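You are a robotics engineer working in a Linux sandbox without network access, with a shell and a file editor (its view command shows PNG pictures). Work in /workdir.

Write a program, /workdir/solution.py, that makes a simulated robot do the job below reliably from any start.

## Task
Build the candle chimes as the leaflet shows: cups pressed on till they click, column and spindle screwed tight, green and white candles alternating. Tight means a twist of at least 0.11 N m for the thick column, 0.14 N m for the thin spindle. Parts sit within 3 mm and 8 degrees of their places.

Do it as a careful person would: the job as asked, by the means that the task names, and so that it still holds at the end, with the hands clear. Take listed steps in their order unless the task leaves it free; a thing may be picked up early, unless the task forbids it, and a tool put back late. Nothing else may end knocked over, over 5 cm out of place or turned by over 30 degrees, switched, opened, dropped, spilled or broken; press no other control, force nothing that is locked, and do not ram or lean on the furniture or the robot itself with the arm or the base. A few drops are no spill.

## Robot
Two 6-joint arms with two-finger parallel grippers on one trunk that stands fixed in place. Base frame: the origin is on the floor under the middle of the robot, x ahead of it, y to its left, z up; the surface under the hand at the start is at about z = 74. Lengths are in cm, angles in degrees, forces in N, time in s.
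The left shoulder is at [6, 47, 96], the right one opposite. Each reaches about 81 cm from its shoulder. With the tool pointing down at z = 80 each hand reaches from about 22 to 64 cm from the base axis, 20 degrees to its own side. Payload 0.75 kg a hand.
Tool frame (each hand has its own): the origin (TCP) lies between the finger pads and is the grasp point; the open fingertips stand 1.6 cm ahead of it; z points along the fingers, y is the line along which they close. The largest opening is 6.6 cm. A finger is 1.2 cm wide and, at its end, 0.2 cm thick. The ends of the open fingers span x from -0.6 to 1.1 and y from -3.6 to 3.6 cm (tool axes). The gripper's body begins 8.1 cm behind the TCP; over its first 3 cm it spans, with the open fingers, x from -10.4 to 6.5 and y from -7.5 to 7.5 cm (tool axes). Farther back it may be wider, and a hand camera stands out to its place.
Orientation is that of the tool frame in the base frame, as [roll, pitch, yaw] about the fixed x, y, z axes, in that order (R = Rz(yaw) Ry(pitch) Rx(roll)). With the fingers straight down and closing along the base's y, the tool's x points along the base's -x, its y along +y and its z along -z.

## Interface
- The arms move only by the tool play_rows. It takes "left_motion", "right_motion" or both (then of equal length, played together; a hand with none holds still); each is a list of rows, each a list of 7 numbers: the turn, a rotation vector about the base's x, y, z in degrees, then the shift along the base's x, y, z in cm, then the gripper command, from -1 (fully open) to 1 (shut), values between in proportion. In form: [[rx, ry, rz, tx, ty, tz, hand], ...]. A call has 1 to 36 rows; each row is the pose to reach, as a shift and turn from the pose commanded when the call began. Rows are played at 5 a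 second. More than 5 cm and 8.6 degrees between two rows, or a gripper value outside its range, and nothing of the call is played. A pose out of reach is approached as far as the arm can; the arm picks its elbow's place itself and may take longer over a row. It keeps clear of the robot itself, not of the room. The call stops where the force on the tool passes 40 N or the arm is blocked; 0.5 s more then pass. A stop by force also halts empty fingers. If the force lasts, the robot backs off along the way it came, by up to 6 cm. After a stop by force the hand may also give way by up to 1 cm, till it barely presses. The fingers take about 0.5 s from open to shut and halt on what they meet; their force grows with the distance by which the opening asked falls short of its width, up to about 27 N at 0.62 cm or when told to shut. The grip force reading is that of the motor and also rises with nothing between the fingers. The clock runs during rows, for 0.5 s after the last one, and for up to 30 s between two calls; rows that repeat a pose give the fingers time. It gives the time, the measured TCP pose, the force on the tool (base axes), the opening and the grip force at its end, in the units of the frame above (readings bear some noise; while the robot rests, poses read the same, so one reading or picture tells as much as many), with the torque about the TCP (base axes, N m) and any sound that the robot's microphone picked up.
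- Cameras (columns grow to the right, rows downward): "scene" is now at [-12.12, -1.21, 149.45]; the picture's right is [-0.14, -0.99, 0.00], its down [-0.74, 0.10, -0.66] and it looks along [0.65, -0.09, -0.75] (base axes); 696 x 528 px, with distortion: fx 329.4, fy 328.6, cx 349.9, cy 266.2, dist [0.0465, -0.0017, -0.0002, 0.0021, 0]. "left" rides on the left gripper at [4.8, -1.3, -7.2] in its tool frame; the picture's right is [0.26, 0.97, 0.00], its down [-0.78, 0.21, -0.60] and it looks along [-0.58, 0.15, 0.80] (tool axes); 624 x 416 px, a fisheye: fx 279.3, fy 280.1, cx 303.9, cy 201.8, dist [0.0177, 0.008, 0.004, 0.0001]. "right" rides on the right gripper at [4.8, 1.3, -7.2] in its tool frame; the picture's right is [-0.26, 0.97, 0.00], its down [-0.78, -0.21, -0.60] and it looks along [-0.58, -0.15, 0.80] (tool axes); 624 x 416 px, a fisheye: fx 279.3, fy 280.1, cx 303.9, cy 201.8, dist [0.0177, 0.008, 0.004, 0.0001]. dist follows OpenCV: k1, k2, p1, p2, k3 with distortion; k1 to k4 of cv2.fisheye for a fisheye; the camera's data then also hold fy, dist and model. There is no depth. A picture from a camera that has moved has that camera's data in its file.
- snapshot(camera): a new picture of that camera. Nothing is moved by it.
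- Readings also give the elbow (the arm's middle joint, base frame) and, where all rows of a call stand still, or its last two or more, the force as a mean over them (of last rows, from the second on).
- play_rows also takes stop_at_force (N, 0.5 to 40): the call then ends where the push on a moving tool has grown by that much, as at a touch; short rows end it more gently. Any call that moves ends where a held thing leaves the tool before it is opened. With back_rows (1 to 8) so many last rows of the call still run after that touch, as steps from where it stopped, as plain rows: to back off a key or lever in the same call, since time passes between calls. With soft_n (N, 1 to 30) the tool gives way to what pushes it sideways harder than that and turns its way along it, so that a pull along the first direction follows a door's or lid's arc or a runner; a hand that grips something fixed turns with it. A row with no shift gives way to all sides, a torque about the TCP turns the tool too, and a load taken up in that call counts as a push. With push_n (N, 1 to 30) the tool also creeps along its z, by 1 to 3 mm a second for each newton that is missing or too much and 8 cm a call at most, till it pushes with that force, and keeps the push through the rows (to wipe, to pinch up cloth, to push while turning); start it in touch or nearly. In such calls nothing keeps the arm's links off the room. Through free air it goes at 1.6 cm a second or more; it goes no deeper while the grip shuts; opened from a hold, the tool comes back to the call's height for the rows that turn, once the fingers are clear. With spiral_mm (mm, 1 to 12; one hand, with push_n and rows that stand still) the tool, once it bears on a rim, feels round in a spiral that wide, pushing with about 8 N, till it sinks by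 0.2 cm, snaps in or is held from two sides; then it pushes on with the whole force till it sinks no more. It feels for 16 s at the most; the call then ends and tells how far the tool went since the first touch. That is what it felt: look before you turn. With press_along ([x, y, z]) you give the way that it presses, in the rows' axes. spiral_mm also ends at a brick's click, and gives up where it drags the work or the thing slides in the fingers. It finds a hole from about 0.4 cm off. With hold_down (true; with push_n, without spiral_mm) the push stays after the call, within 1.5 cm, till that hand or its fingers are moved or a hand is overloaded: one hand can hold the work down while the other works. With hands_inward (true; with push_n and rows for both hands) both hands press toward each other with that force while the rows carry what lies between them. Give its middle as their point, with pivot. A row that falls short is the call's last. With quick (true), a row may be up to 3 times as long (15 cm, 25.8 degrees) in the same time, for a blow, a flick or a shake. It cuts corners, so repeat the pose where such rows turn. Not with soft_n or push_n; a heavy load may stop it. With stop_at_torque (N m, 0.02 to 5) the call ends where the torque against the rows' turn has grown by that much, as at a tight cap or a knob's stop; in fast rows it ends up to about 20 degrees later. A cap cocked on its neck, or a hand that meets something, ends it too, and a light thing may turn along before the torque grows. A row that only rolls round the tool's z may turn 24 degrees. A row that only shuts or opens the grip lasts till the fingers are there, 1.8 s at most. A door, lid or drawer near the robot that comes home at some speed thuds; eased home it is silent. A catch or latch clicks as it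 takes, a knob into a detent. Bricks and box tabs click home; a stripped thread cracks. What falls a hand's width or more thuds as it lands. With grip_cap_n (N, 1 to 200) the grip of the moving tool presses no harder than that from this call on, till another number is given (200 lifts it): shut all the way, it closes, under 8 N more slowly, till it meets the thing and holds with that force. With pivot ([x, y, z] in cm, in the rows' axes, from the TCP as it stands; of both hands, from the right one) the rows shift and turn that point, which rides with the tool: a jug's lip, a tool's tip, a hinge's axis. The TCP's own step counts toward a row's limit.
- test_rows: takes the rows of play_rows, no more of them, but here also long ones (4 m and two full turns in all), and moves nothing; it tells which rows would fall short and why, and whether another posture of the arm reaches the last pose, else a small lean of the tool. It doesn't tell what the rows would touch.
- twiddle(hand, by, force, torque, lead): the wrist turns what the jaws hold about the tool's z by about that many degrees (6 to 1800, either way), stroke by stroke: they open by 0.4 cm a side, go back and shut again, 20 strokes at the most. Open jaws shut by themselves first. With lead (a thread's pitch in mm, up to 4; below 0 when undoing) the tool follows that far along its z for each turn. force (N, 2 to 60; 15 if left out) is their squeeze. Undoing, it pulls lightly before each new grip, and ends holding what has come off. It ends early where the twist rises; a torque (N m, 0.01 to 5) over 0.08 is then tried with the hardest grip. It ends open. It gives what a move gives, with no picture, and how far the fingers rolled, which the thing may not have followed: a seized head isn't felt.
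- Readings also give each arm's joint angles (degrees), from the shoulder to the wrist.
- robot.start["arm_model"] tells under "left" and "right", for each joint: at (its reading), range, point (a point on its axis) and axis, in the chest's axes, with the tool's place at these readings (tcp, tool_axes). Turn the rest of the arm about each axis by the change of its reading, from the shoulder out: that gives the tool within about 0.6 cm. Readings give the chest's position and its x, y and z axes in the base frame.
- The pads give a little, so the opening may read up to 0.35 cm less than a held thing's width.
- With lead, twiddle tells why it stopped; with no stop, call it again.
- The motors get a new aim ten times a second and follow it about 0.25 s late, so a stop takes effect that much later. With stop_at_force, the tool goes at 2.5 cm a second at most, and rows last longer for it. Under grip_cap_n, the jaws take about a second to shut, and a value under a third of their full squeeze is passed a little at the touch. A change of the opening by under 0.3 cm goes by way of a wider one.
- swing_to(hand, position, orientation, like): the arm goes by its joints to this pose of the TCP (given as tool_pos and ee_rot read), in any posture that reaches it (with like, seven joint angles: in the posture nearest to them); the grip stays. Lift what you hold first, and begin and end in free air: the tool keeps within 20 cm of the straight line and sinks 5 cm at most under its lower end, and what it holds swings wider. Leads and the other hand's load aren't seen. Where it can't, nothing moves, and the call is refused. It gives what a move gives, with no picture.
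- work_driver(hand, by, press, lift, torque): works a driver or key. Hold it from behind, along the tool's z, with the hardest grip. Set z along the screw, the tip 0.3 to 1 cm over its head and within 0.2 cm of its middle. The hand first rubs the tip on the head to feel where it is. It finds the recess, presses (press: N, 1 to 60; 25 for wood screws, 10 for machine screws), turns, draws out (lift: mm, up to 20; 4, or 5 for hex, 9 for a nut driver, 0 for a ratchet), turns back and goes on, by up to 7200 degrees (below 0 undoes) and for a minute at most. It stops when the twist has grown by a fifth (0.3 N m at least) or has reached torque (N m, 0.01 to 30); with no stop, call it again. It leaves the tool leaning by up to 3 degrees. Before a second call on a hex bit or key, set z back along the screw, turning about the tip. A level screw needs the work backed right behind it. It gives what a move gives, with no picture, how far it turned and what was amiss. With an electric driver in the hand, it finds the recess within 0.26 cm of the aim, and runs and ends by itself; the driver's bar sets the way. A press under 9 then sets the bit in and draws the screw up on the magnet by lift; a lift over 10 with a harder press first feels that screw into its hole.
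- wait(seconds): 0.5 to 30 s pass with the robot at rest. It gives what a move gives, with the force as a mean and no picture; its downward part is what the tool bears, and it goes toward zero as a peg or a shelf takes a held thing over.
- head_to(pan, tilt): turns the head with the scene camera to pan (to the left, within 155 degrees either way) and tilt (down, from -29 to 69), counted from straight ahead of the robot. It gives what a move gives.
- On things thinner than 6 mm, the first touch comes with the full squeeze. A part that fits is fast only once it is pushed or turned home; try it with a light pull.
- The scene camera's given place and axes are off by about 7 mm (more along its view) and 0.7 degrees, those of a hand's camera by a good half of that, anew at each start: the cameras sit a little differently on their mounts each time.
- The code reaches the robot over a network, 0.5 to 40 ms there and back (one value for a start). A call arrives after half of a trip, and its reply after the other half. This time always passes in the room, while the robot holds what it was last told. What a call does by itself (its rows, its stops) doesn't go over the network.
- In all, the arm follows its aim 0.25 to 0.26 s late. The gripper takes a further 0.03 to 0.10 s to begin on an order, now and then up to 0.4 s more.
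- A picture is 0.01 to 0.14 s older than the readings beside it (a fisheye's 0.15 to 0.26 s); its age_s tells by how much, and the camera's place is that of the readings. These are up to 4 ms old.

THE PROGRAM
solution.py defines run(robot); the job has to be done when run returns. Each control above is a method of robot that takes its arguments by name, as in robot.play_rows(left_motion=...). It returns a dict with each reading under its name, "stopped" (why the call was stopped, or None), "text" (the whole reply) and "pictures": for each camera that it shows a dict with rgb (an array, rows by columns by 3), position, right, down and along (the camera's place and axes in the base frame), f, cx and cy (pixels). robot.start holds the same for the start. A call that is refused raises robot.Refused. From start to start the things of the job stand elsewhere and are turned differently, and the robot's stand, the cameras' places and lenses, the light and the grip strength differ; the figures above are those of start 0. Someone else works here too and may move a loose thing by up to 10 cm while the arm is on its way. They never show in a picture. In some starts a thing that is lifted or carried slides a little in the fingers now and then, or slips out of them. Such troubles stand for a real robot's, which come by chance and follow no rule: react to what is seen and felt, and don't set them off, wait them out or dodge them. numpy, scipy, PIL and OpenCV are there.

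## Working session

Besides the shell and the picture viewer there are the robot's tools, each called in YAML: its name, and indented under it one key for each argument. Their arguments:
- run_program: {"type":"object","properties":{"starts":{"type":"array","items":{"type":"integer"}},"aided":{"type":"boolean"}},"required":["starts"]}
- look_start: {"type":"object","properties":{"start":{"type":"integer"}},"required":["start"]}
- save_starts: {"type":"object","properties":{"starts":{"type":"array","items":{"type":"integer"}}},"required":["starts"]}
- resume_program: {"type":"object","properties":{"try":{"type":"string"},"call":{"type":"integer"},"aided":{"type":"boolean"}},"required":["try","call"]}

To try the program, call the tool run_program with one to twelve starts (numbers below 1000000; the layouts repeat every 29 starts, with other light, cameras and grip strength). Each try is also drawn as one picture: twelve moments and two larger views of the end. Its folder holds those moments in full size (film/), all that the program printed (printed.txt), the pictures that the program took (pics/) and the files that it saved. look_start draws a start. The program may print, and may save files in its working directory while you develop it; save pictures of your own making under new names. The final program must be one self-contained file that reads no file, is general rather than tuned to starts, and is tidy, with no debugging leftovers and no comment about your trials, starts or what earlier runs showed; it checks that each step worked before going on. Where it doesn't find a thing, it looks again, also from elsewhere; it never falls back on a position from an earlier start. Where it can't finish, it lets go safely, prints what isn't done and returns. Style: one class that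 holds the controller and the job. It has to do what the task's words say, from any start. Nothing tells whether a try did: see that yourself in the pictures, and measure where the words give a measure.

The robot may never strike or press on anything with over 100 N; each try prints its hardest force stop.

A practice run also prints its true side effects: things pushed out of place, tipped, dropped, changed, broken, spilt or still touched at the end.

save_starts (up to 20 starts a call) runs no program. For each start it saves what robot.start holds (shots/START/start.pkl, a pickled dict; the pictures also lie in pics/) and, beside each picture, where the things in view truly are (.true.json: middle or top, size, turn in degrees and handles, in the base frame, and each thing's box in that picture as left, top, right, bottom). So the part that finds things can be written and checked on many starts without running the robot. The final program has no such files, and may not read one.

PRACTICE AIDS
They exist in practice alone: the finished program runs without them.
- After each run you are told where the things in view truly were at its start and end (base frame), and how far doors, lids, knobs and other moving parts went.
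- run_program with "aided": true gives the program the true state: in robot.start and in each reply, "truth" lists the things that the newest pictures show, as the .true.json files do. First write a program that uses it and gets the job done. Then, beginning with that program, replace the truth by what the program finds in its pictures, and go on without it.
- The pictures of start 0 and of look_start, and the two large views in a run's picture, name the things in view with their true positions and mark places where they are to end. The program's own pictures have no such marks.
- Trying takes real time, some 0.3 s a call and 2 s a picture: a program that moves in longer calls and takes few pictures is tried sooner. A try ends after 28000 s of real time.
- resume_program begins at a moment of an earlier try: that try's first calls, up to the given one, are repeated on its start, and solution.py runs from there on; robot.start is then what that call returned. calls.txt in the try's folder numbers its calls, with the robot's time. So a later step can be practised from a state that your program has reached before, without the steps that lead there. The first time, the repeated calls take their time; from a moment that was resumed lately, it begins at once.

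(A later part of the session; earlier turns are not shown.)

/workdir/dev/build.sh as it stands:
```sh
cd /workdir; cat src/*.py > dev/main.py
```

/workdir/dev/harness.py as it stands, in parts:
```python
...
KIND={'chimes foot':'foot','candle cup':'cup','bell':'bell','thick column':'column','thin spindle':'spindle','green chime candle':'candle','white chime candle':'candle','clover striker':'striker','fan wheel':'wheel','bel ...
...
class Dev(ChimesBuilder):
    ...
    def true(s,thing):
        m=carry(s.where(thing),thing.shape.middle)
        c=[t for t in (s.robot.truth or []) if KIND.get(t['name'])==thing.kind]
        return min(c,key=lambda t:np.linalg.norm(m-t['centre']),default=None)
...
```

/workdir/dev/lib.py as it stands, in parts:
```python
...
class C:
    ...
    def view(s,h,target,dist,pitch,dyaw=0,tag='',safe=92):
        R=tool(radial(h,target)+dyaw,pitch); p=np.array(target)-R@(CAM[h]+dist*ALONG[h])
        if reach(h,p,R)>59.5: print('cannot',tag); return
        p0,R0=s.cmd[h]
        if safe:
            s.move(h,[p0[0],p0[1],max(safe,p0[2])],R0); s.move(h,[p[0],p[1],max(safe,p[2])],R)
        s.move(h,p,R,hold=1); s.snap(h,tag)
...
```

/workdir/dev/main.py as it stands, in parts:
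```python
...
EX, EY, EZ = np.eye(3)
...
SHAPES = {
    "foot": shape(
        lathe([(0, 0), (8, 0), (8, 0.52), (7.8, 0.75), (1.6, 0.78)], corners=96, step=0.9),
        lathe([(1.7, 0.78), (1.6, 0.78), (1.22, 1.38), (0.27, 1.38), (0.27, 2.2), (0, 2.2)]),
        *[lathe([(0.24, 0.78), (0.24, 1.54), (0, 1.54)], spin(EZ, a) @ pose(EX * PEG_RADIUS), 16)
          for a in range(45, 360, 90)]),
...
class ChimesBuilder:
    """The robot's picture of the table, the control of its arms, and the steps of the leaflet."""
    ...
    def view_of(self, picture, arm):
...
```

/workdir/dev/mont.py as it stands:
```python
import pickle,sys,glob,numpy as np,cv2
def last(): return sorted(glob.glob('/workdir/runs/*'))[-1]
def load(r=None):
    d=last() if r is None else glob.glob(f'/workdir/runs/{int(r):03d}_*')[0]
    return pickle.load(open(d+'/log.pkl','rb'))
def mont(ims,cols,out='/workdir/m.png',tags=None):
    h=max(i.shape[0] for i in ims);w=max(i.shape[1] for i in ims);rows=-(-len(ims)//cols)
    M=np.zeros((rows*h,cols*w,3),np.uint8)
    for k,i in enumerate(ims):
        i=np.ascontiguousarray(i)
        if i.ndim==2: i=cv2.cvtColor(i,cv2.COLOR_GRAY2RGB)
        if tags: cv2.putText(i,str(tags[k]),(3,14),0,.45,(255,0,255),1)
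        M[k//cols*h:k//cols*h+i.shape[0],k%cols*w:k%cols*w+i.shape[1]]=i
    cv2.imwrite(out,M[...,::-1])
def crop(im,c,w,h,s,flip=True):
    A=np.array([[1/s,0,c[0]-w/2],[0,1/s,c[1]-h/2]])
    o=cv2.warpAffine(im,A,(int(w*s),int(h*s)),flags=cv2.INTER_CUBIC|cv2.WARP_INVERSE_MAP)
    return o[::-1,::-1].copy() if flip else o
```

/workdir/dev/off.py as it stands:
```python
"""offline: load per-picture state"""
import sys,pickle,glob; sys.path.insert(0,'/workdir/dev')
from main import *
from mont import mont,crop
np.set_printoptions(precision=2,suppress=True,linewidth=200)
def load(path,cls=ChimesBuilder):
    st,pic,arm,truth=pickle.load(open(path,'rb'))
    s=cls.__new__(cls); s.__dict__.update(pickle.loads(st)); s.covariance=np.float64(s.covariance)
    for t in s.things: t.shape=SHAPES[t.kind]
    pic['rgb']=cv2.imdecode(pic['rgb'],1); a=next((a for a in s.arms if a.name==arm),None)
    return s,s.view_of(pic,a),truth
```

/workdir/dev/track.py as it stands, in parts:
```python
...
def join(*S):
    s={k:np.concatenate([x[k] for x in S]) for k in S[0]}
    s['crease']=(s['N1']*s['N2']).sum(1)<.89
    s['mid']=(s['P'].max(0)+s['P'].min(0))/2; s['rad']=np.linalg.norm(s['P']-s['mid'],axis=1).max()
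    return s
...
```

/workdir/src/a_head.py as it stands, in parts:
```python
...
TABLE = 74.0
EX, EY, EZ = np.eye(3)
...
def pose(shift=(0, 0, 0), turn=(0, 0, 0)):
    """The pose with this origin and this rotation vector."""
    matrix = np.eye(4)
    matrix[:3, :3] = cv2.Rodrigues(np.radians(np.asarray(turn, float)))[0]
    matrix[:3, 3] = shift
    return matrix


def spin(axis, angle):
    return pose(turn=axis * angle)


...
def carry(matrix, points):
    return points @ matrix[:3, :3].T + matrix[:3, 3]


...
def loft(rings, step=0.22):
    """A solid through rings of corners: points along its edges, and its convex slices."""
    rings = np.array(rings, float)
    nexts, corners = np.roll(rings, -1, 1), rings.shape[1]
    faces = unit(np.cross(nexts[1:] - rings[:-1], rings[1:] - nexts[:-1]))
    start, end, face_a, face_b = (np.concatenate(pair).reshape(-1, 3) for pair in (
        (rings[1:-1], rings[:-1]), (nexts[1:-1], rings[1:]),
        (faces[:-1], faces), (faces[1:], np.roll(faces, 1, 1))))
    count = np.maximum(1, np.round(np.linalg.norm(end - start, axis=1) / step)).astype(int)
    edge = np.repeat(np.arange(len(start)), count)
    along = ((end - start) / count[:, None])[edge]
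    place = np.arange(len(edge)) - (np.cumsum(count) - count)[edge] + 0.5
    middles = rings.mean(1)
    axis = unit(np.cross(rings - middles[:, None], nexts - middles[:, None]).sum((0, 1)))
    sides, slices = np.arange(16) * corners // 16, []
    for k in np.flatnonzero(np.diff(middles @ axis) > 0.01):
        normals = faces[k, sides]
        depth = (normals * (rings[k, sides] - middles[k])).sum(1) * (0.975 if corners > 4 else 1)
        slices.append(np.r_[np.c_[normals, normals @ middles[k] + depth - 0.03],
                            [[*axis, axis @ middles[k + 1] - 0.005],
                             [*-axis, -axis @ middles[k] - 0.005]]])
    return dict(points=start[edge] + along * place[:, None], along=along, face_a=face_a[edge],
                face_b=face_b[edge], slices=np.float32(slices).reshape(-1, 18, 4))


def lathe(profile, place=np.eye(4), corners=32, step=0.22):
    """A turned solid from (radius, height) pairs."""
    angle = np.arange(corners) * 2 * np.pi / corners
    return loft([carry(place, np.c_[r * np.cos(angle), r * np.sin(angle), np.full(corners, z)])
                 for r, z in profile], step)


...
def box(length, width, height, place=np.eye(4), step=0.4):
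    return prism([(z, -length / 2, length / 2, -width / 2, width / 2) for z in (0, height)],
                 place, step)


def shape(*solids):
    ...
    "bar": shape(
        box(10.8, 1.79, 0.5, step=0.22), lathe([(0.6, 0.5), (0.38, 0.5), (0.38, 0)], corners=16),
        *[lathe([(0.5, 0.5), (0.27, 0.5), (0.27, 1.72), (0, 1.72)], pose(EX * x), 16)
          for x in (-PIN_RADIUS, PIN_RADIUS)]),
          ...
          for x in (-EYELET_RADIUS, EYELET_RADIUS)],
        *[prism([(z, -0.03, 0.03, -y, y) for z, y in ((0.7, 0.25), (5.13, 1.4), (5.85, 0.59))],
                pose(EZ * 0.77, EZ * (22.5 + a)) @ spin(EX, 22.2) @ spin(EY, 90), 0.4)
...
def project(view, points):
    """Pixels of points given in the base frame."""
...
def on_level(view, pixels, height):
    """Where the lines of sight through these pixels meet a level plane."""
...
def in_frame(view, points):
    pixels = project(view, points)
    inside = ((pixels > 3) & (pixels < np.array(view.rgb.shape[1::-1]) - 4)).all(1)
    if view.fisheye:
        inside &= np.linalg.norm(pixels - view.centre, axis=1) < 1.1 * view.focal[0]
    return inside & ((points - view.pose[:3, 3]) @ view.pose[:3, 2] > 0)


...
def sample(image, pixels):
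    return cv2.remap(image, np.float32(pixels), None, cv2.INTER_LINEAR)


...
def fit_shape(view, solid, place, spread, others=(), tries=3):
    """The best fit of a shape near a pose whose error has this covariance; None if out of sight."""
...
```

View /workdir/m.png

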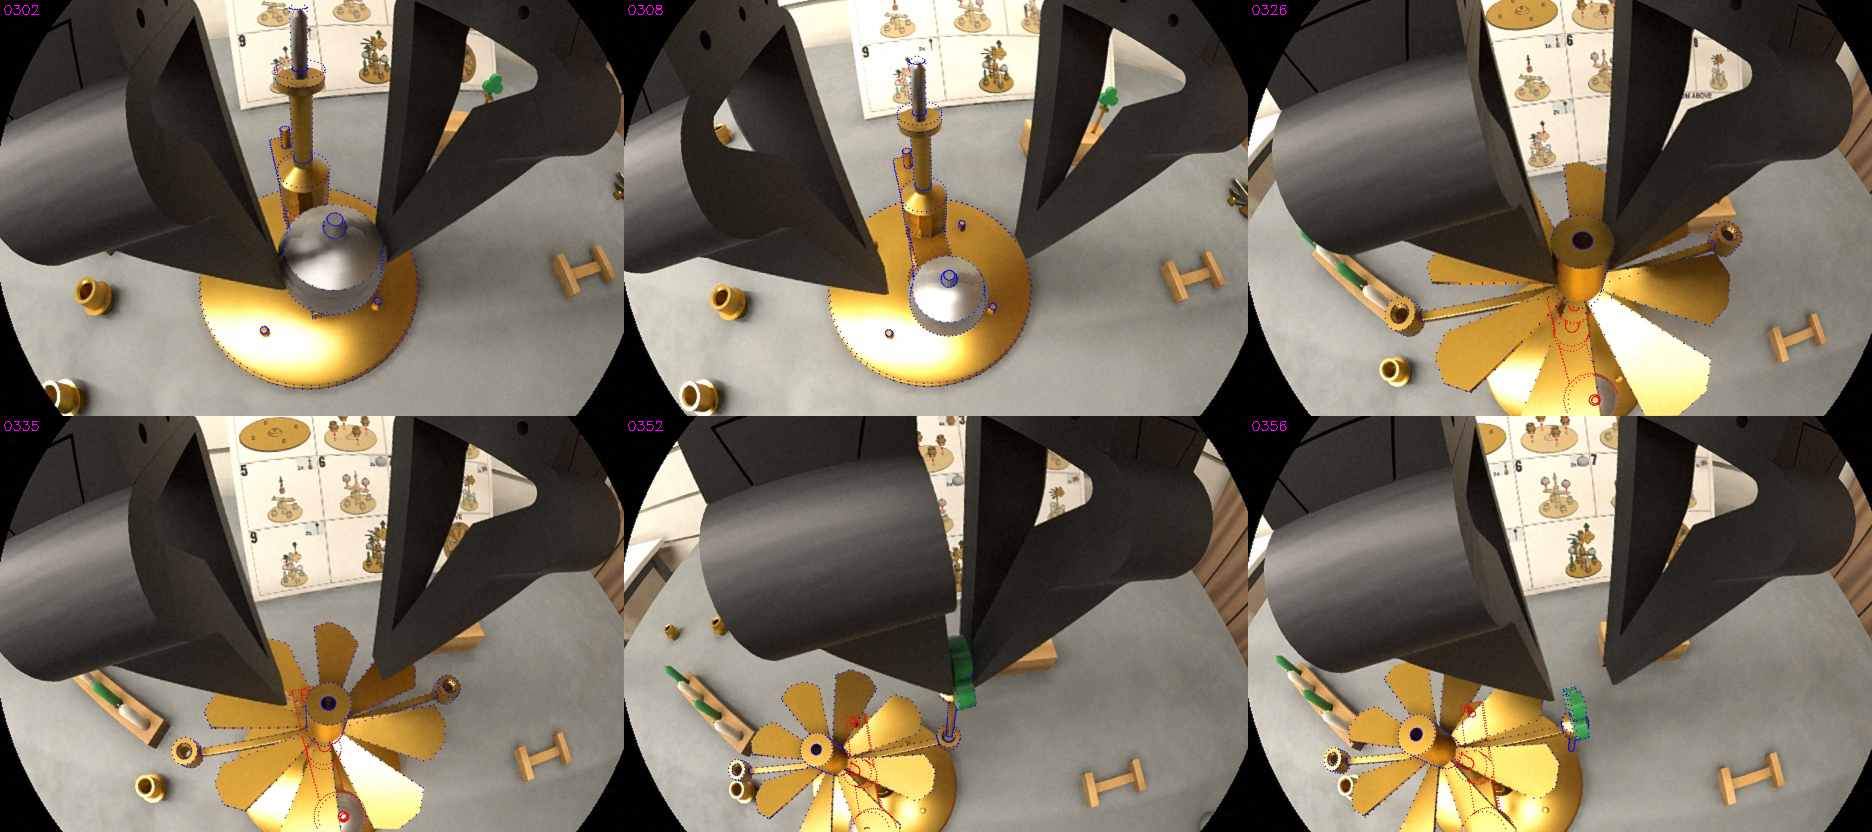

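resume_program:
  try: "009_start18"
  call: 30
  aided: true

```text
start 18: the program ran to its end; ended at 106 s after 43 calls; force stops 0; side effects: none; picture: runs/028_start18/film.png
truly, at the start (base frame, cm): chimes foot middle [33.2, -5.0, 75.1], turned -56.0 degrees; green chime candle middle [41.4, 27.7, 77.6], turned -112.0 degrees; white chime candle middle [39.5, 23.0, 77.6], turned -112.0 degrees; green chime candle middle [37.6, 18.4, 77.6], turned -112.0 degrees; white chime candle middle [35.8, 13.8, 77.6], turned -112.0 degrees; bell bar middle [35.3, -34.7, 76.0], turned 148.0 degrees; bell middle [26.1, -31.4, 75.3], turned -82.0 degrees; bell middle [23.3, -46.2, 75.3], turned -164.0 degrees; fan wheel middle [42.5, -55.1, 75.7], turned 84.0 degrees; clover striker middle [49.0, -16.8, 79.0], turned -84.0 degrees; clover striker middle [49.6, -22.8, 79.0], turned -84.0 degrees; candle cup middle [52.5, 26.7, 75.4], turned -18.0 degrees; candle cup middle [50.8, 39.7, 75.4], turned 127.0 degrees; candle cup middle [29.4, 11.6, 75.4], turned 151.0 degrees; candle cup middle [21.3, 12.1, 75.4], turned 22.0 degrees; thick column middle [56.4, 17.0, 77.8], turned -156.0 degrees
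truly, at the end (base frame, cm): chimes foot middle [33.2, -5.0, 75.1], turned -56.0 degrees; green chime candle middle [41.4, 27.7, 77.6], turned -112.0 degrees; white chime candle middle [39.5, 23.1, 77.6], turned -112.0 degrees; green chime candle middle [37.6, 18.4, 77.6], turned -112.0 degrees; white chime candle middle [34.2, 0.2, 79.2], turned -125.0 degrees; bell bar middle [35.3, -34.7, 76.0], turned 148.0 degrees; bell middle [26.1, -31.4, 75.3], turned -82.0 degrees; bell middle [23.3, -46.2, 75.3], turned -164.0 degrees; fan wheel middle [42.5, -55.1, 75.7], turned 84.0 degrees; clover striker middle [49.0, -16.8, 79.0], turned -84.0 degrees; clover striker middle [49.6, -22.8, 79.0], turned -84.0 degrees; candle cup middle [50.8, 39.7, 75.4], turned 127.0 degrees; candle cup middle [34.2, 0.1, 76.2], turned 146.0 degrees; candle cup middle [21.3, 12.1, 75.4], turned 22.0 degrees; thick column middle [56.4, 17.0, 77.8], turned -156.0 degrees; thin spindle middle [38.8, -26.4, 78.3], turned 30.0 degrees
[34.2   0.21 74.78]
40 hover d [-0.1  -0.    1.31] F [  6.1 -11.5  -5.6] T [0.13, 0.09, 0.05] op 1.93 ([34.2, 0.1, 77.6], 146.0, 1) t 62.2
45 hover d [-0.04  0.06  1.02] F [-3.   5.9  0.1] T [-0.03, 0.07, -0.02] op 1.93 ([34.2, 0.2, 77.3], 146.0, 1) t 68.1
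46   >> ['heard: snap']
46 down d [-0.04  0.   -0.02] F [-12.3  19.6  15.9] T [0.06, 0.15, 0.0] op 1.93 ([34.2, 0.1, 76.2], 146.0, 0) t 70.6
49 cup est [34.17  0.24 76.13] yaw 78.5 lean 0.5 | true [34.2, 0.1, 76.2] 146.0 0 [ 0.01  0.03 -0.04]
width 1.08 (array([2.02, 0.  , 5.63]), array([ 0.24, 19.73]))
held (array([2.  , 0.01, 5.65]), array([-0.61, 19.19])) candle est [35.85 13.84 82.7 ] yaw -111.7 lean 0.9 | true [35.9, 13.8, 82.7] -112.0 1
66 hover d [ 0.04 -0.04  1.89] F [ 1.4 -2.7  5.2] T [0.3, 0.08, -0.02] op 1.08 ([34.2, 0.1, 81.0], -122.0, 0) t 94.7
66 hover d [ 0.04 -0.04  1.89] F [ 1.4 -2.7  5.2] T [0.3, 0.08, -0.02] op 1.08 ([34.2, 0.1, 81.0], -122.0, 0) t 94.7
67 down d [-0.01 -0.03  0.02] F [-6.   8.1  4.2] T [-0.3, -0.16, 0.04] op 1.08 ([34.2, 0.1, 79.2], -123.0, 1) t 97.4
68 push d [ 0.06 -0.1   0.01] F [-6.9 10.   6.5] T [0.22, 0.26, 0.01] op 1.08 ([34.3, 0.1, 79.2], -123.0, 1) t 98.9
69 push d [ 0.2  -0.37  0.03] F [-7.  10.8 11.5] T [0.31, 0.08, -0.05] op 1.08 ([34.3, 0.0, 79.2], -124.0, 4) t 100.8
70 push d [ 0.3  -0.55  0.  ] F [-0.9  0.3 16.3] T [0.4, 0.19, -0.02] op 1.08 ([34.4, -0.1, 79.2], -125.0, 7) t 103.2
73 candle est [34.13  0.3  79.25] yaw 78.5 lean 0.8 | true [34.2, 0.2, 79.2] -125.0 0 [0.03 0.01 0.06]
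```

```bash
cd /workdir && python - <<'EOF'
p='src/a_head.py'; s=open(p).read()
s=s.replace('''box(10.8, 1.79, 0.5, step=0.22), lathe([(0.6, 0.5), (0.38, 0.5), (0.38, 0)], corners=16),
        *[lathe([(0.5, 0.5), (0.27, 0.5), (0.27, 1.72), (0, 1.72)]''','''box(10.8, 1.79, 0.58, step=0.22), lathe([(0.6, 0.58), (0.38, 0.58), (0.38, 0)], corners=16),
        *[lathe([(0.5, 0.58), (0.27, 0.58), (0.27, 1.8), (0, 1.8)]''')
s=s.replace("(z, -0.03, 0.03, -y, y)","(z, -0.04, 0.04, -y, y)")
open(p,'w').write(s)
EOF
sh dev/build.sh; cd dev; cat > sc.py <<'EOF'
from off import *
import json
def start(k):
    st=pickle.load(open(f'/workdir/shots/{k}/start.pkl','rb')); s=ChimesBuilder(SimpleNamespace(start=st)); v=s.view_of(st['pictures']['scene'],None)
    T=json.load(open(f'/workdir/shots/{k}/pics/000_scene.true.json')); T=T if isinstance(T,list) else T['things']
    return s,v,T
if __name__=='__main__':
    ims=[]
    for k in range(0,29,2):
        s,v,T=start(k); c=project(v,np.array([[45,-8,74.]]))[0]; ims.append(crop(v.rgb,c,480,220,1.2,False))
    mont(ims,3,tags=range(0,29,2))
EOF
python sc.py
```

```text
(no output)
```

View /workdir/m.png

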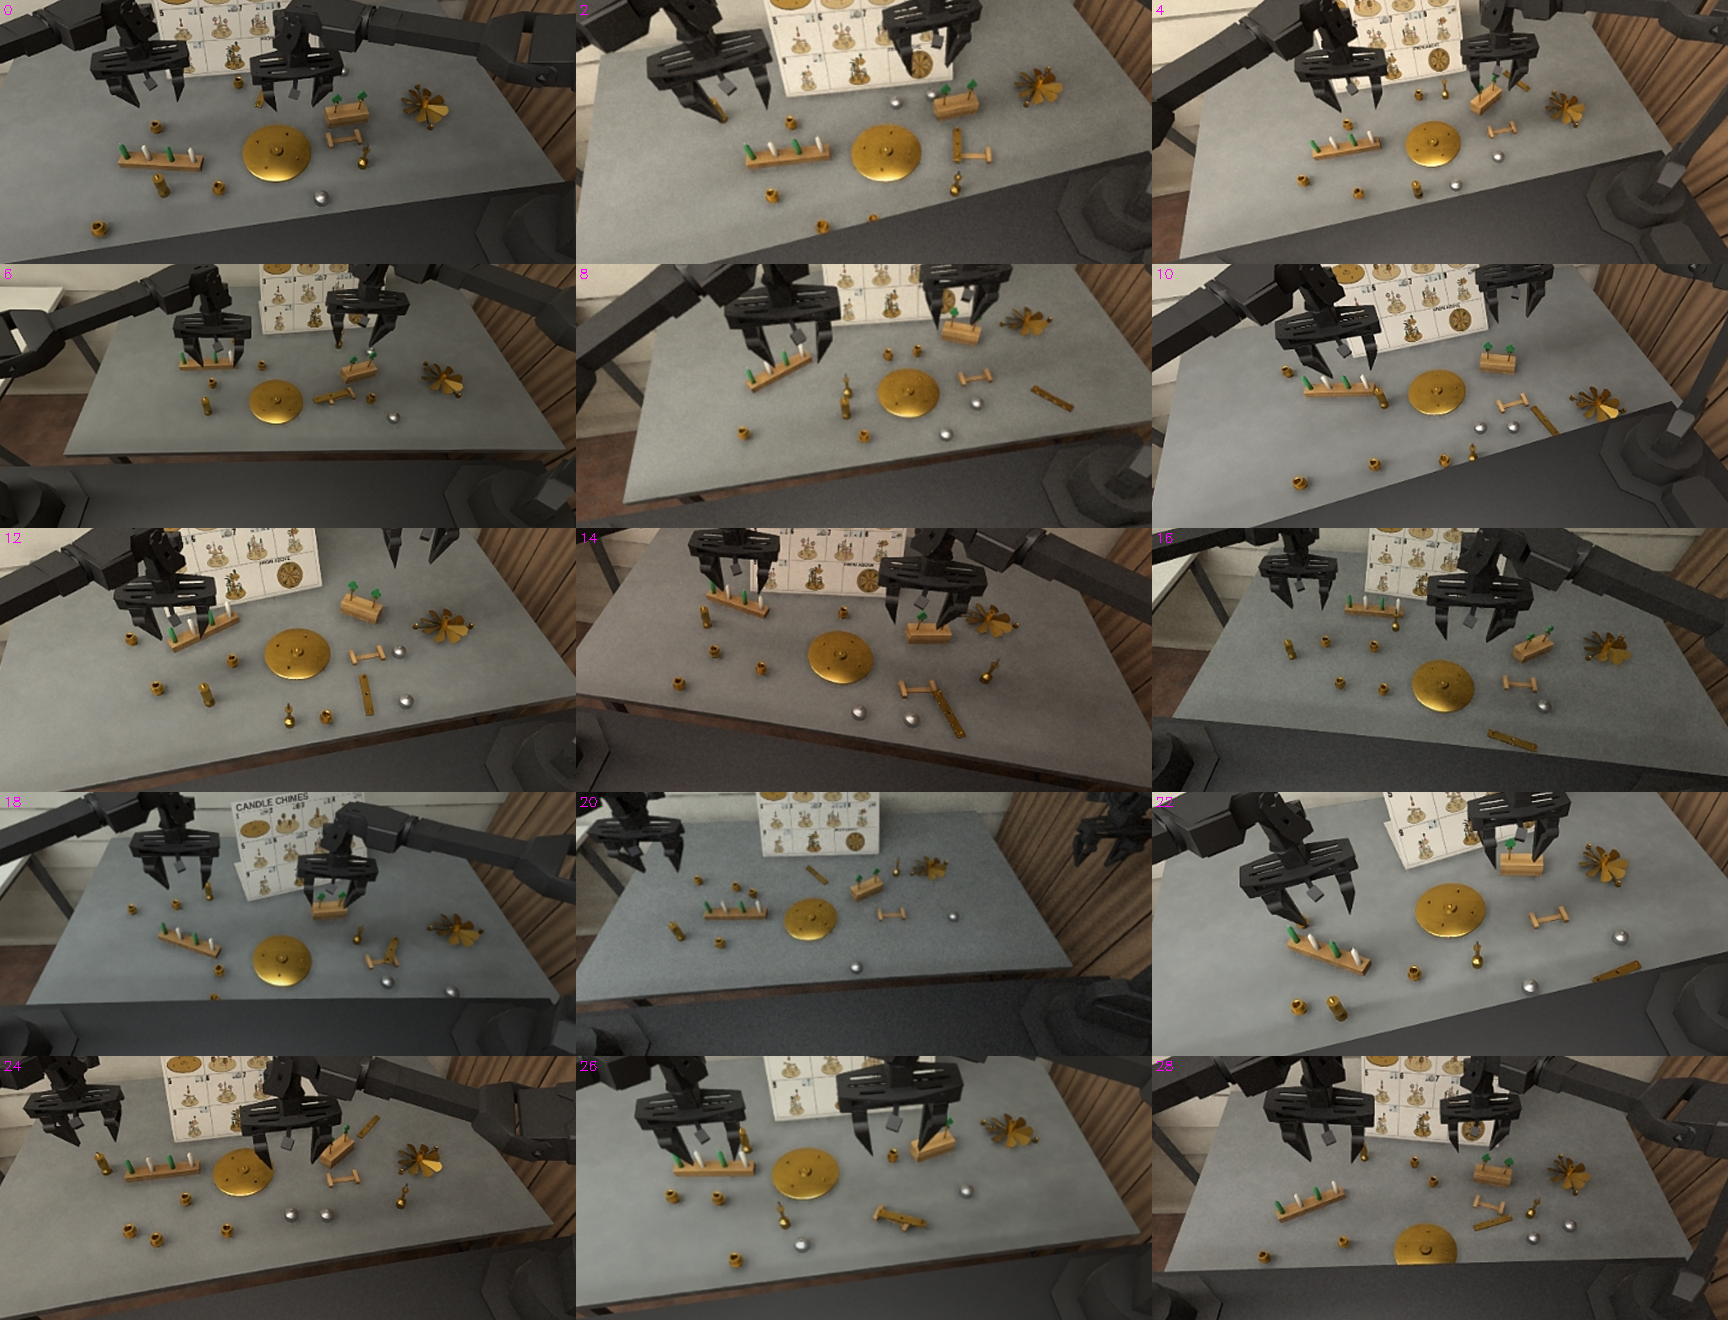

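```bash
cd /workdir/dev; export OMP_NUM_THREADS=1; cat >> sc.py <<'EOF'
EOF
cat > t11.py <<'EOF'
from sc import *
from harness import KIND
D={}
for k in range(29):
    s,v,T=start(k)
    g=np.array([(x,y,74.) for x in range(28,62,2) for y in range(-40,41,2)]); px=sample(v.rgb,project(v,g)[None])[0].astype(float); px=px[px.sum(1)>np.percentile(px.sum(1),30)]; tab=np.median(px,0); im=np.float32(v.rgb/tab)
    L=[(KIND[t['name']]+t['name'][0]*('candle'==KIND[t['name']]),KIND[t['name']],pose(np.r_[t['centre'][:2],t['foot_top_z'][0]],EZ*t['yaw'])) for t in T if t['name'] in KIND]
    for a,n in (('candle','rack'),('striker','block')):
        m=[p for _,kk,p in L if kk==a]; p=m[0].copy(); p[:3,3]=np.r_[np.mean(m,0)[:2,3],74]; L.append((n,n,p))
    for n,kind,P in L:
        f=fit_shape(v,SHAPES[kind],P,np.diag([0,0,1,.8,.8,0])**2,[],1)
        if f and f.score>.5:
            m=np.zeros(im.shape[:2],np.uint8); pts=project(v,carry(f.pose,SHAPES[kind].cloud*.75+.25*SHAPES[kind].middle)); c=sample(im,pts[None])[0]
            D.setdefault(n,[]).append(np.r_[np.percentile(c[:,2]/c[:,0],[20,50,80]),np.percentile(c[:,1]/c[:,0],[20,50,80]),np.percentile(c[:,1],[20,50,80])])
for n,a in D.items(): a=np.array(a); print(n.ljust(8),len(a),np.median(a,0),'| med range',np.percentile(a[:,[1,4,7]],[10,90],axis=0).T.ravel())
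EOF
python t11.py
```

```text
foot     29 [0.25 0.27 0.28 0.73 0.74 0.75 0.68 0.78 0.84] | med range [0.25 0.28 0.73 0.75 0.73 0.83]
candleg  32 [0.55 0.91 1.14 1.   1.43 1.74 0.59 0.76 0.93] | med range [0.81 1.07 1.33 1.57 0.68 0.89]
wheel    26 [0.15 0.31 0.51 0.65 0.74 0.8  0.37 0.48 0.65] | med range [0.28 0.34 0.72 0.75 0.45 0.54]
column   15 [0.27 0.34 0.45 0.75 0.78 0.81 0.46 0.52 0.64] | med range [0.32 0.41 0.76 0.8  0.48 0.57]
rack     25 [0.47 0.51 0.54 0.75 0.77 0.79 0.65 0.9  0.98] | med range [0.49 0.52 0.76 0.78 0.81 0.95]
block    27 [0.44 0.47 0.51 0.74 0.76 0.78 0.64 0.91 1.01] | med range [0.46 0.48 0.74 0.77 0.81 0.98]
bar      19 [0.28 0.37 0.46 0.73 0.76 0.8  0.54 0.59 0.63] | med range [0.31 0.41 0.72 0.79 0.46 0.76]
bell     5 [0.91 0.98 1.03 0.95 0.98 1.   0.57 0.83 1.3 ] | med range [0.96 0.99 0.97 0.99 0.81 0.91]
candlew  20 [0.74 0.88 0.96 0.88 0.94 0.98 1.07 1.28 1.5 ] | med range [0.82 0.94 0.91 0.97 1.12 1.39]
cup      3 [0.14 0.22 0.33 0.66 0.7  0.74 0.41 0.62 0.75] | med range [0.21 0.26 0.69 0.71 0.56 0.62]
```

```bash
cd /workdir && python - <<'EOF'
p='src/a_head.py'; s=open(p).read()
s=s.replace('''    sides, slices = np.arange(16) * corners // 16, []
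    for k in np.flatnonzero(np.diff(middles @ axis) > 0.01):
''','''    sides, slices = np.arange(16) * corners // 16, []
    rising = np.flatnonzero(np.diff(middles @ axis) > 0.01)
    for k in rising:
''')
s=s.replace('''face_b=face_b[edge], slices=np.float32(slices).reshape(-1, 18, 4))''','''face_b=face_b[edge], slices=np.float32(slices).reshape(-1, 18, 4),
                corners=np.concatenate([rings[rising + k][:, sides] for k in (0, 1)], 1))''')
s+='''

MAP_ORIGIN, MAP_SCALE, MAP_SIZE = np.array([14.0, -78.0]), 4, (284, 568)


def ramp(values, low, high):
    return np.float32(np.clip((values - low) / (high - low), 0, 1))


def table_maps(view):
    """The picture laid flat on the table, as maps of how strongly each material shows."""
    cells = np.stack(np.meshgrid(*map(np.arange, MAP_SIZE)), -1).reshape(-1, 2)
    points = np.c_[cells / MAP_SCALE + MAP_ORIGIN, np.full(len(cells), TABLE)]
    seen = in_frame(view, points).reshape(MAP_SIZE[::-1])
    smooth = cv2.GaussianBlur(np.float32(view.rgb) + 2, (0, 0), 1.0 if view.fisheye else 0.3)
    flat = sample(smooth, project(view, points).reshape(*seen.shape, 2)) + 0.01
    middle = flat[seen & (abs(points - [42, -5, TABLE]) < [18, 48, 1]).all(1).reshape(seen.shape)]
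    middle = middle[middle[:, 2] > 0.65 * np.percentile(middle[:, 2], 90)]
    red, green, blue = np.moveaxis(flat / np.median(middle, 0), 2, 0)
    around = cv2.medianBlur(np.uint8(np.clip(green, 0, 2) * 120), 35) / 120 + 0.01
    warm, leaf = ramp(blue / red, 0.88, 0.55), ramp(green / red, 1.1, 1.3)
    pale = ramp(np.minimum(red - 0.5, blue), 0.3, 0.45)
    uneven = cv2.morphologyEx(ramp(abs(green / around - 1), 0.06, 0.2), cv2.MORPH_CLOSE, np.ones((5, 5)))
    return dict(seen=np.float32(seen), light=green, green=leaf, striker=np.maximum(warm, leaf),
                brass=warm * (1 - 0.5 * pale), wood=warm * ramp(blue / red, 0.1, 0.4),
                white=ramp(red / around, 1.08, 1.3) * (1 - warm), steel=uneven * (1 - 2 * np.maximum(warm, leaf)))


def silhouette(view, solid, place, corner=(0, 0), size=MAP_SIZE):
    """The part of the table that a shape hides, in a window of the maps."""
    eye, corners = view.pose[:3, 3], carry(place, solid.corners)
    stretch = (eye[2] - TABLE) / np.maximum(eye[2] - corners[..., 2:], 0.2)
    cells = (eye[:2] + (corners - eye)[..., :2] * stretch - MAP_ORIGIN) * MAP_SCALE - corner
    mask = np.zeros((size[1] * 3, size[0] * 3), np.float32)
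    for piece in np.int32(cells * 3 + 1.5):
        cv2.fillConvexPoly(mask, cv2.convexHull(piece), 1)
    return cv2.resize(mask, size, interpolation=cv2.INTER_AREA)


def resting(solid, spot, yaw=0, roll=0):
    """The pose of a shape that lies on the table with its middle over a spot."""
    turn = spin(EZ, yaw) @ spin(EX, roll)
    lowest = carry(turn, solid.corners)[..., 2].min()
    return pose([*(spot[:2] - carry(turn, solid.middle)[:2]), TABLE - lowest]) @ turn


def overlap(view, solid, place, material, seen, reach):
    """Slides a silhouette over a map by up to reach cells; gives its best match and that pose."""
    half = int(1.5 * solid.radius * MAP_SCALE) + 8
    middle = on_level(view, project(view, carry(place, solid.middle[None])), TABLE)[0, :2]
    cell = np.clip(np.round((middle - MAP_ORIGIN) * MAP_SCALE), 0, np.subtract(MAP_SIZE, 1))
    inside = silhouette(view, solid, place, cell - half, (2 * half + 1,) * 2)
    around = cv2.dilate(np.float32(inside > 0.2), cv2.getStructuringElement(cv2.MORPH_ELLIPSE, (13, 13)))
    material, seen = (cv2.getRectSubPix(image, (2 * (half + reach) + 1,) * 2, cell.tolist())
                      for image in (material, seen))
    shared, shown, found = (cv2.matchTemplate(image, mask, cv2.TM_CCORR) for image, mask in (
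        (material * seen, inside), (seen, inside ** 2), (material ** 2 * seen, around)))
    whole = (inside ** 2).sum() + 1
    match = 2 * shared / (shown + found + 0.25 * (whole - shown)) * (shown > 0.35 * whole)
    _, best, _, at = cv2.minMaxLoc(match)
    shrink = 1 - (carry(place, solid.middle)[2] - TABLE) / (view.pose[2, 3] - TABLE)
    return best, pose([*np.subtract(at, reach) / MAP_SCALE * shrink, 0]) @ place


def sightings(view, solid, material, seen, attitudes):
    """For each patch of a material, the pose of a shape that explains it best."""
    spread = max(0.6, 0.4 * solid.radius) * MAP_SCALE
    density = cv2.GaussianBlur(material * seen, (0, 0), spread)
    peaks = (density > 0.1) & (density == cv2.dilate(density, np.ones((7, 7))))
    result = []
    for cell in cv2.connectedComponentsWithStats(np.uint8(peaks))[3][1:]:
        spot = cell / MAP_SCALE + MAP_ORIGIN
        if not view.fisheye or np.linalg.norm(spot - view.pose[:2, 3]) < 1.8 * (view.pose[2, 3] - TABLE):
            match, place = max((overlap(view, solid, resting(solid, spot, *attitude), material, seen,
                                        int(2 * spread)) for attitude in attitudes), key=lambda pair: pair[0])
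            if match > 0.4:
                result.append(place)
    return result
'''
open(p,'w').write(s)
EOF
sh dev/build.sh; cd dev; export OMP_NUM_THREADS=1; cat > t12.py <<'EOF'
from sc import *
from harness import KIND
import time
cv2.setNumThreads(1)
SPEC=dict(foot=('brass',1,[0]),wheel=('brass',1,range(0,180,15)),rack=('wood',1,range(0,180,6)),block=('wood',1,range(0,180,9)),rest=('wood',1,range(0,180,10)),bar=('brass',1,range(0,180,9)),column=('brass',1,[0]),spindle=('brass',1,[0]),cup=('brass',4,[0]),bell=('steel',2,[0]))
def detect(v):
    M=table_maps(v); seen=M['seen']*(1-silhouette(v,shape(box(20,200,9.3)),pose((8.3,0,74)))); C=[]
    for k,(m,n,ys) in SPEC.items(): C+=[(k,p) for p in sightings(v,SHAPES[k],M[m],seen,[(y,0) for y in ys])]
    left={k:x[1] for k,x in SPEC.items()}; out=[]
    while True:
        R=[(*overlap(v,SHAPES[k],p,M[SPEC[k][0]],seen,3),k) for k,p in C if left[k]]
        R=[r for r in R if r[0]>.3]
        if not R: break
        sc,p,k=max(R,key=lambda r:r[0]); C=[(r[2],r[1]) for r in R]
        if sc<.5: break
        left[k]-=1; out.append((k,sc,p)); seen=seen*(1-cv2.dilate(silhouette(v,SHAPES[k],p),np.ones((3,3))))
    return out,M
if __name__=='__main__':
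  for k in map(int,sys.argv[1:]):
    s,v,T=start(k); t0=time.time(); out,M=detect(v); o=[]
    for kind,sc,p in out:
        d=[np.linalg.norm(p[:2,3]-t['centre'][:2]) for t in T if KIND.get(t['name'])==kind]
        o.append(f"{kind}:{sc:.2f}"+('' if d and min(d)<3.5 else ('!!' if d else '')+'(%d,%d)'%tuple(p[:2,3])))
    print(k,'%.0fs'%(time.time()-t0),' '.join(o))
  mont([np.uint8(255*np.clip(M[m],0,1)).T[::-1,::-1] for m in('brass','wood','steel','white','green','light')],2)
EOF
python t12.py 0 2 8 10 12 14 16 20 24 26 28 18
```

```text
0 19s block:0.96(47,-22) foot:0.96 cup:0.95 cup:0.95 cup:0.94 cup:0.94 rack:0.93(40,20) column:0.94 rest:0.93(41,-20) spindle:0.91(33,-23) wheel:0.85 bell:0.78!!(85,-59) bar:0.77!!(64,-81) bell:0.75!!(53,-76)
2 17s block:0.97(45,-30) foot:0.96 cup:0.95 rack:0.95(42,9) bar:0.94!!(89,-42) wheel:0.93 cup:0.93 bell:0.93 spindle:0.92(23,-23) cup:0.89 column:0.83 rest:0.82(31,-29) cup:0.86!!(36,-28) bell:0.79!!(62,6)
8 19s foot:0.97 block:0.97(61,-38) bar:0.96 rack:0.95(56,13) rest:0.95(45,-37) cup:0.95 cup:0.95 cup:0.94 cup:0.94 bell:0.92 bell:0.92 wheel:0.90 column:0.88 spindle:0.84(45,-3)
10 15s foot:0.97 block:0.96(49,-27) cup:0.96 cup:0.95 cup:0.95 cup:0.95 rack:0.94(55,18) column:0.95 bar:0.94 rest:0.94(35,-26) bell:0.93 bell:0.89 wheel:0.85 spindle:0.84(22,-10)
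12 20s foot:0.97 block:0.97(56,-28) column:0.96 cup:0.96 rest:0.95(42,-26) cup:0.95 bar:0.95 cup:0.94 bell:0.93 cup:0.93 rack:0.93(57,10) wheel:0.91 spindle:0.89(27,-5) bell:0.83
14 25s foot:0.97 block:0.97(54,-23) bell:0.94 spindle:0.94(43,-35) cup:0.94 cup:0.94 rack:0.94(58,26) cup:0.94 column:0.93 cup:0.93 bell:0.92 bar:0.91 rest:0.94(38,-19) wheel:0.85
16 14s foot:0.97 block:0.96(50,-33) rest:0.96(39,-28) cup:0.95 rack:0.95(61,12) cup:0.94 column:0.94 cup:0.93 cup:0.93 bar:0.92 wheel:0.88 spindle:0.87(55,5) bell:0.86 bell:0.80!!(60,-16)
20 21s block:0.98(58,-10) foot:0.96 rack:0.94(51,31) bell:0.94 cup:0.93 column:0.92 rest:0.92(48,-16) cup:0.92 cup:0.91 bar:0.91 cup:0.90!!(66,46) wheel:0.90!!(68,-33) bell:0.80!!(50,21) spindle:0.79(66,-21)
24 21s block:0.96(53,-22) bar:0.96 foot:0.95 column:0.95 rack:0.95(55,23) rest:0.94(45,-22) cup:0.94 cup:0.94 spindle:0.94(35,-33) cup:0.93 cup:0.92 wheel:0.90 bell:0.88 bell:0.88
26 12s block:0.95(53,-25) foot:0.95 cup:0.94 rack:0.94(55,25) bell:0.93 cup:0.92 bar:0.92 cup:0.91 cup:0.91 column:0.90 bell:0.89 wheel:0.88 spindle:0.82(37,10) rest:0.66(23,67)
28 16s block:0.96(47,-22) rack:0.95(40,27) cup:0.94 bell:0.94 cup:0.94 cup:0.93 bar:0.93 wheel:0.93 cup:0.93 rest:0.92(38,-20) foot:0.92 bell:0.90 spindle:0.90(35,-31) column:0.86
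18 13s block:0.97(48,-20) foot:0.95 cup:0.93 column:0.93 rack:0.92(38,20) cup:0.92 spindle:0.90(38,-26) wheel:0.90 bell:0.89 cup:0.89 bell:0.87 bar:0.84 rest:0.86(32,-32) cup:0.81!!(61,-12)
```

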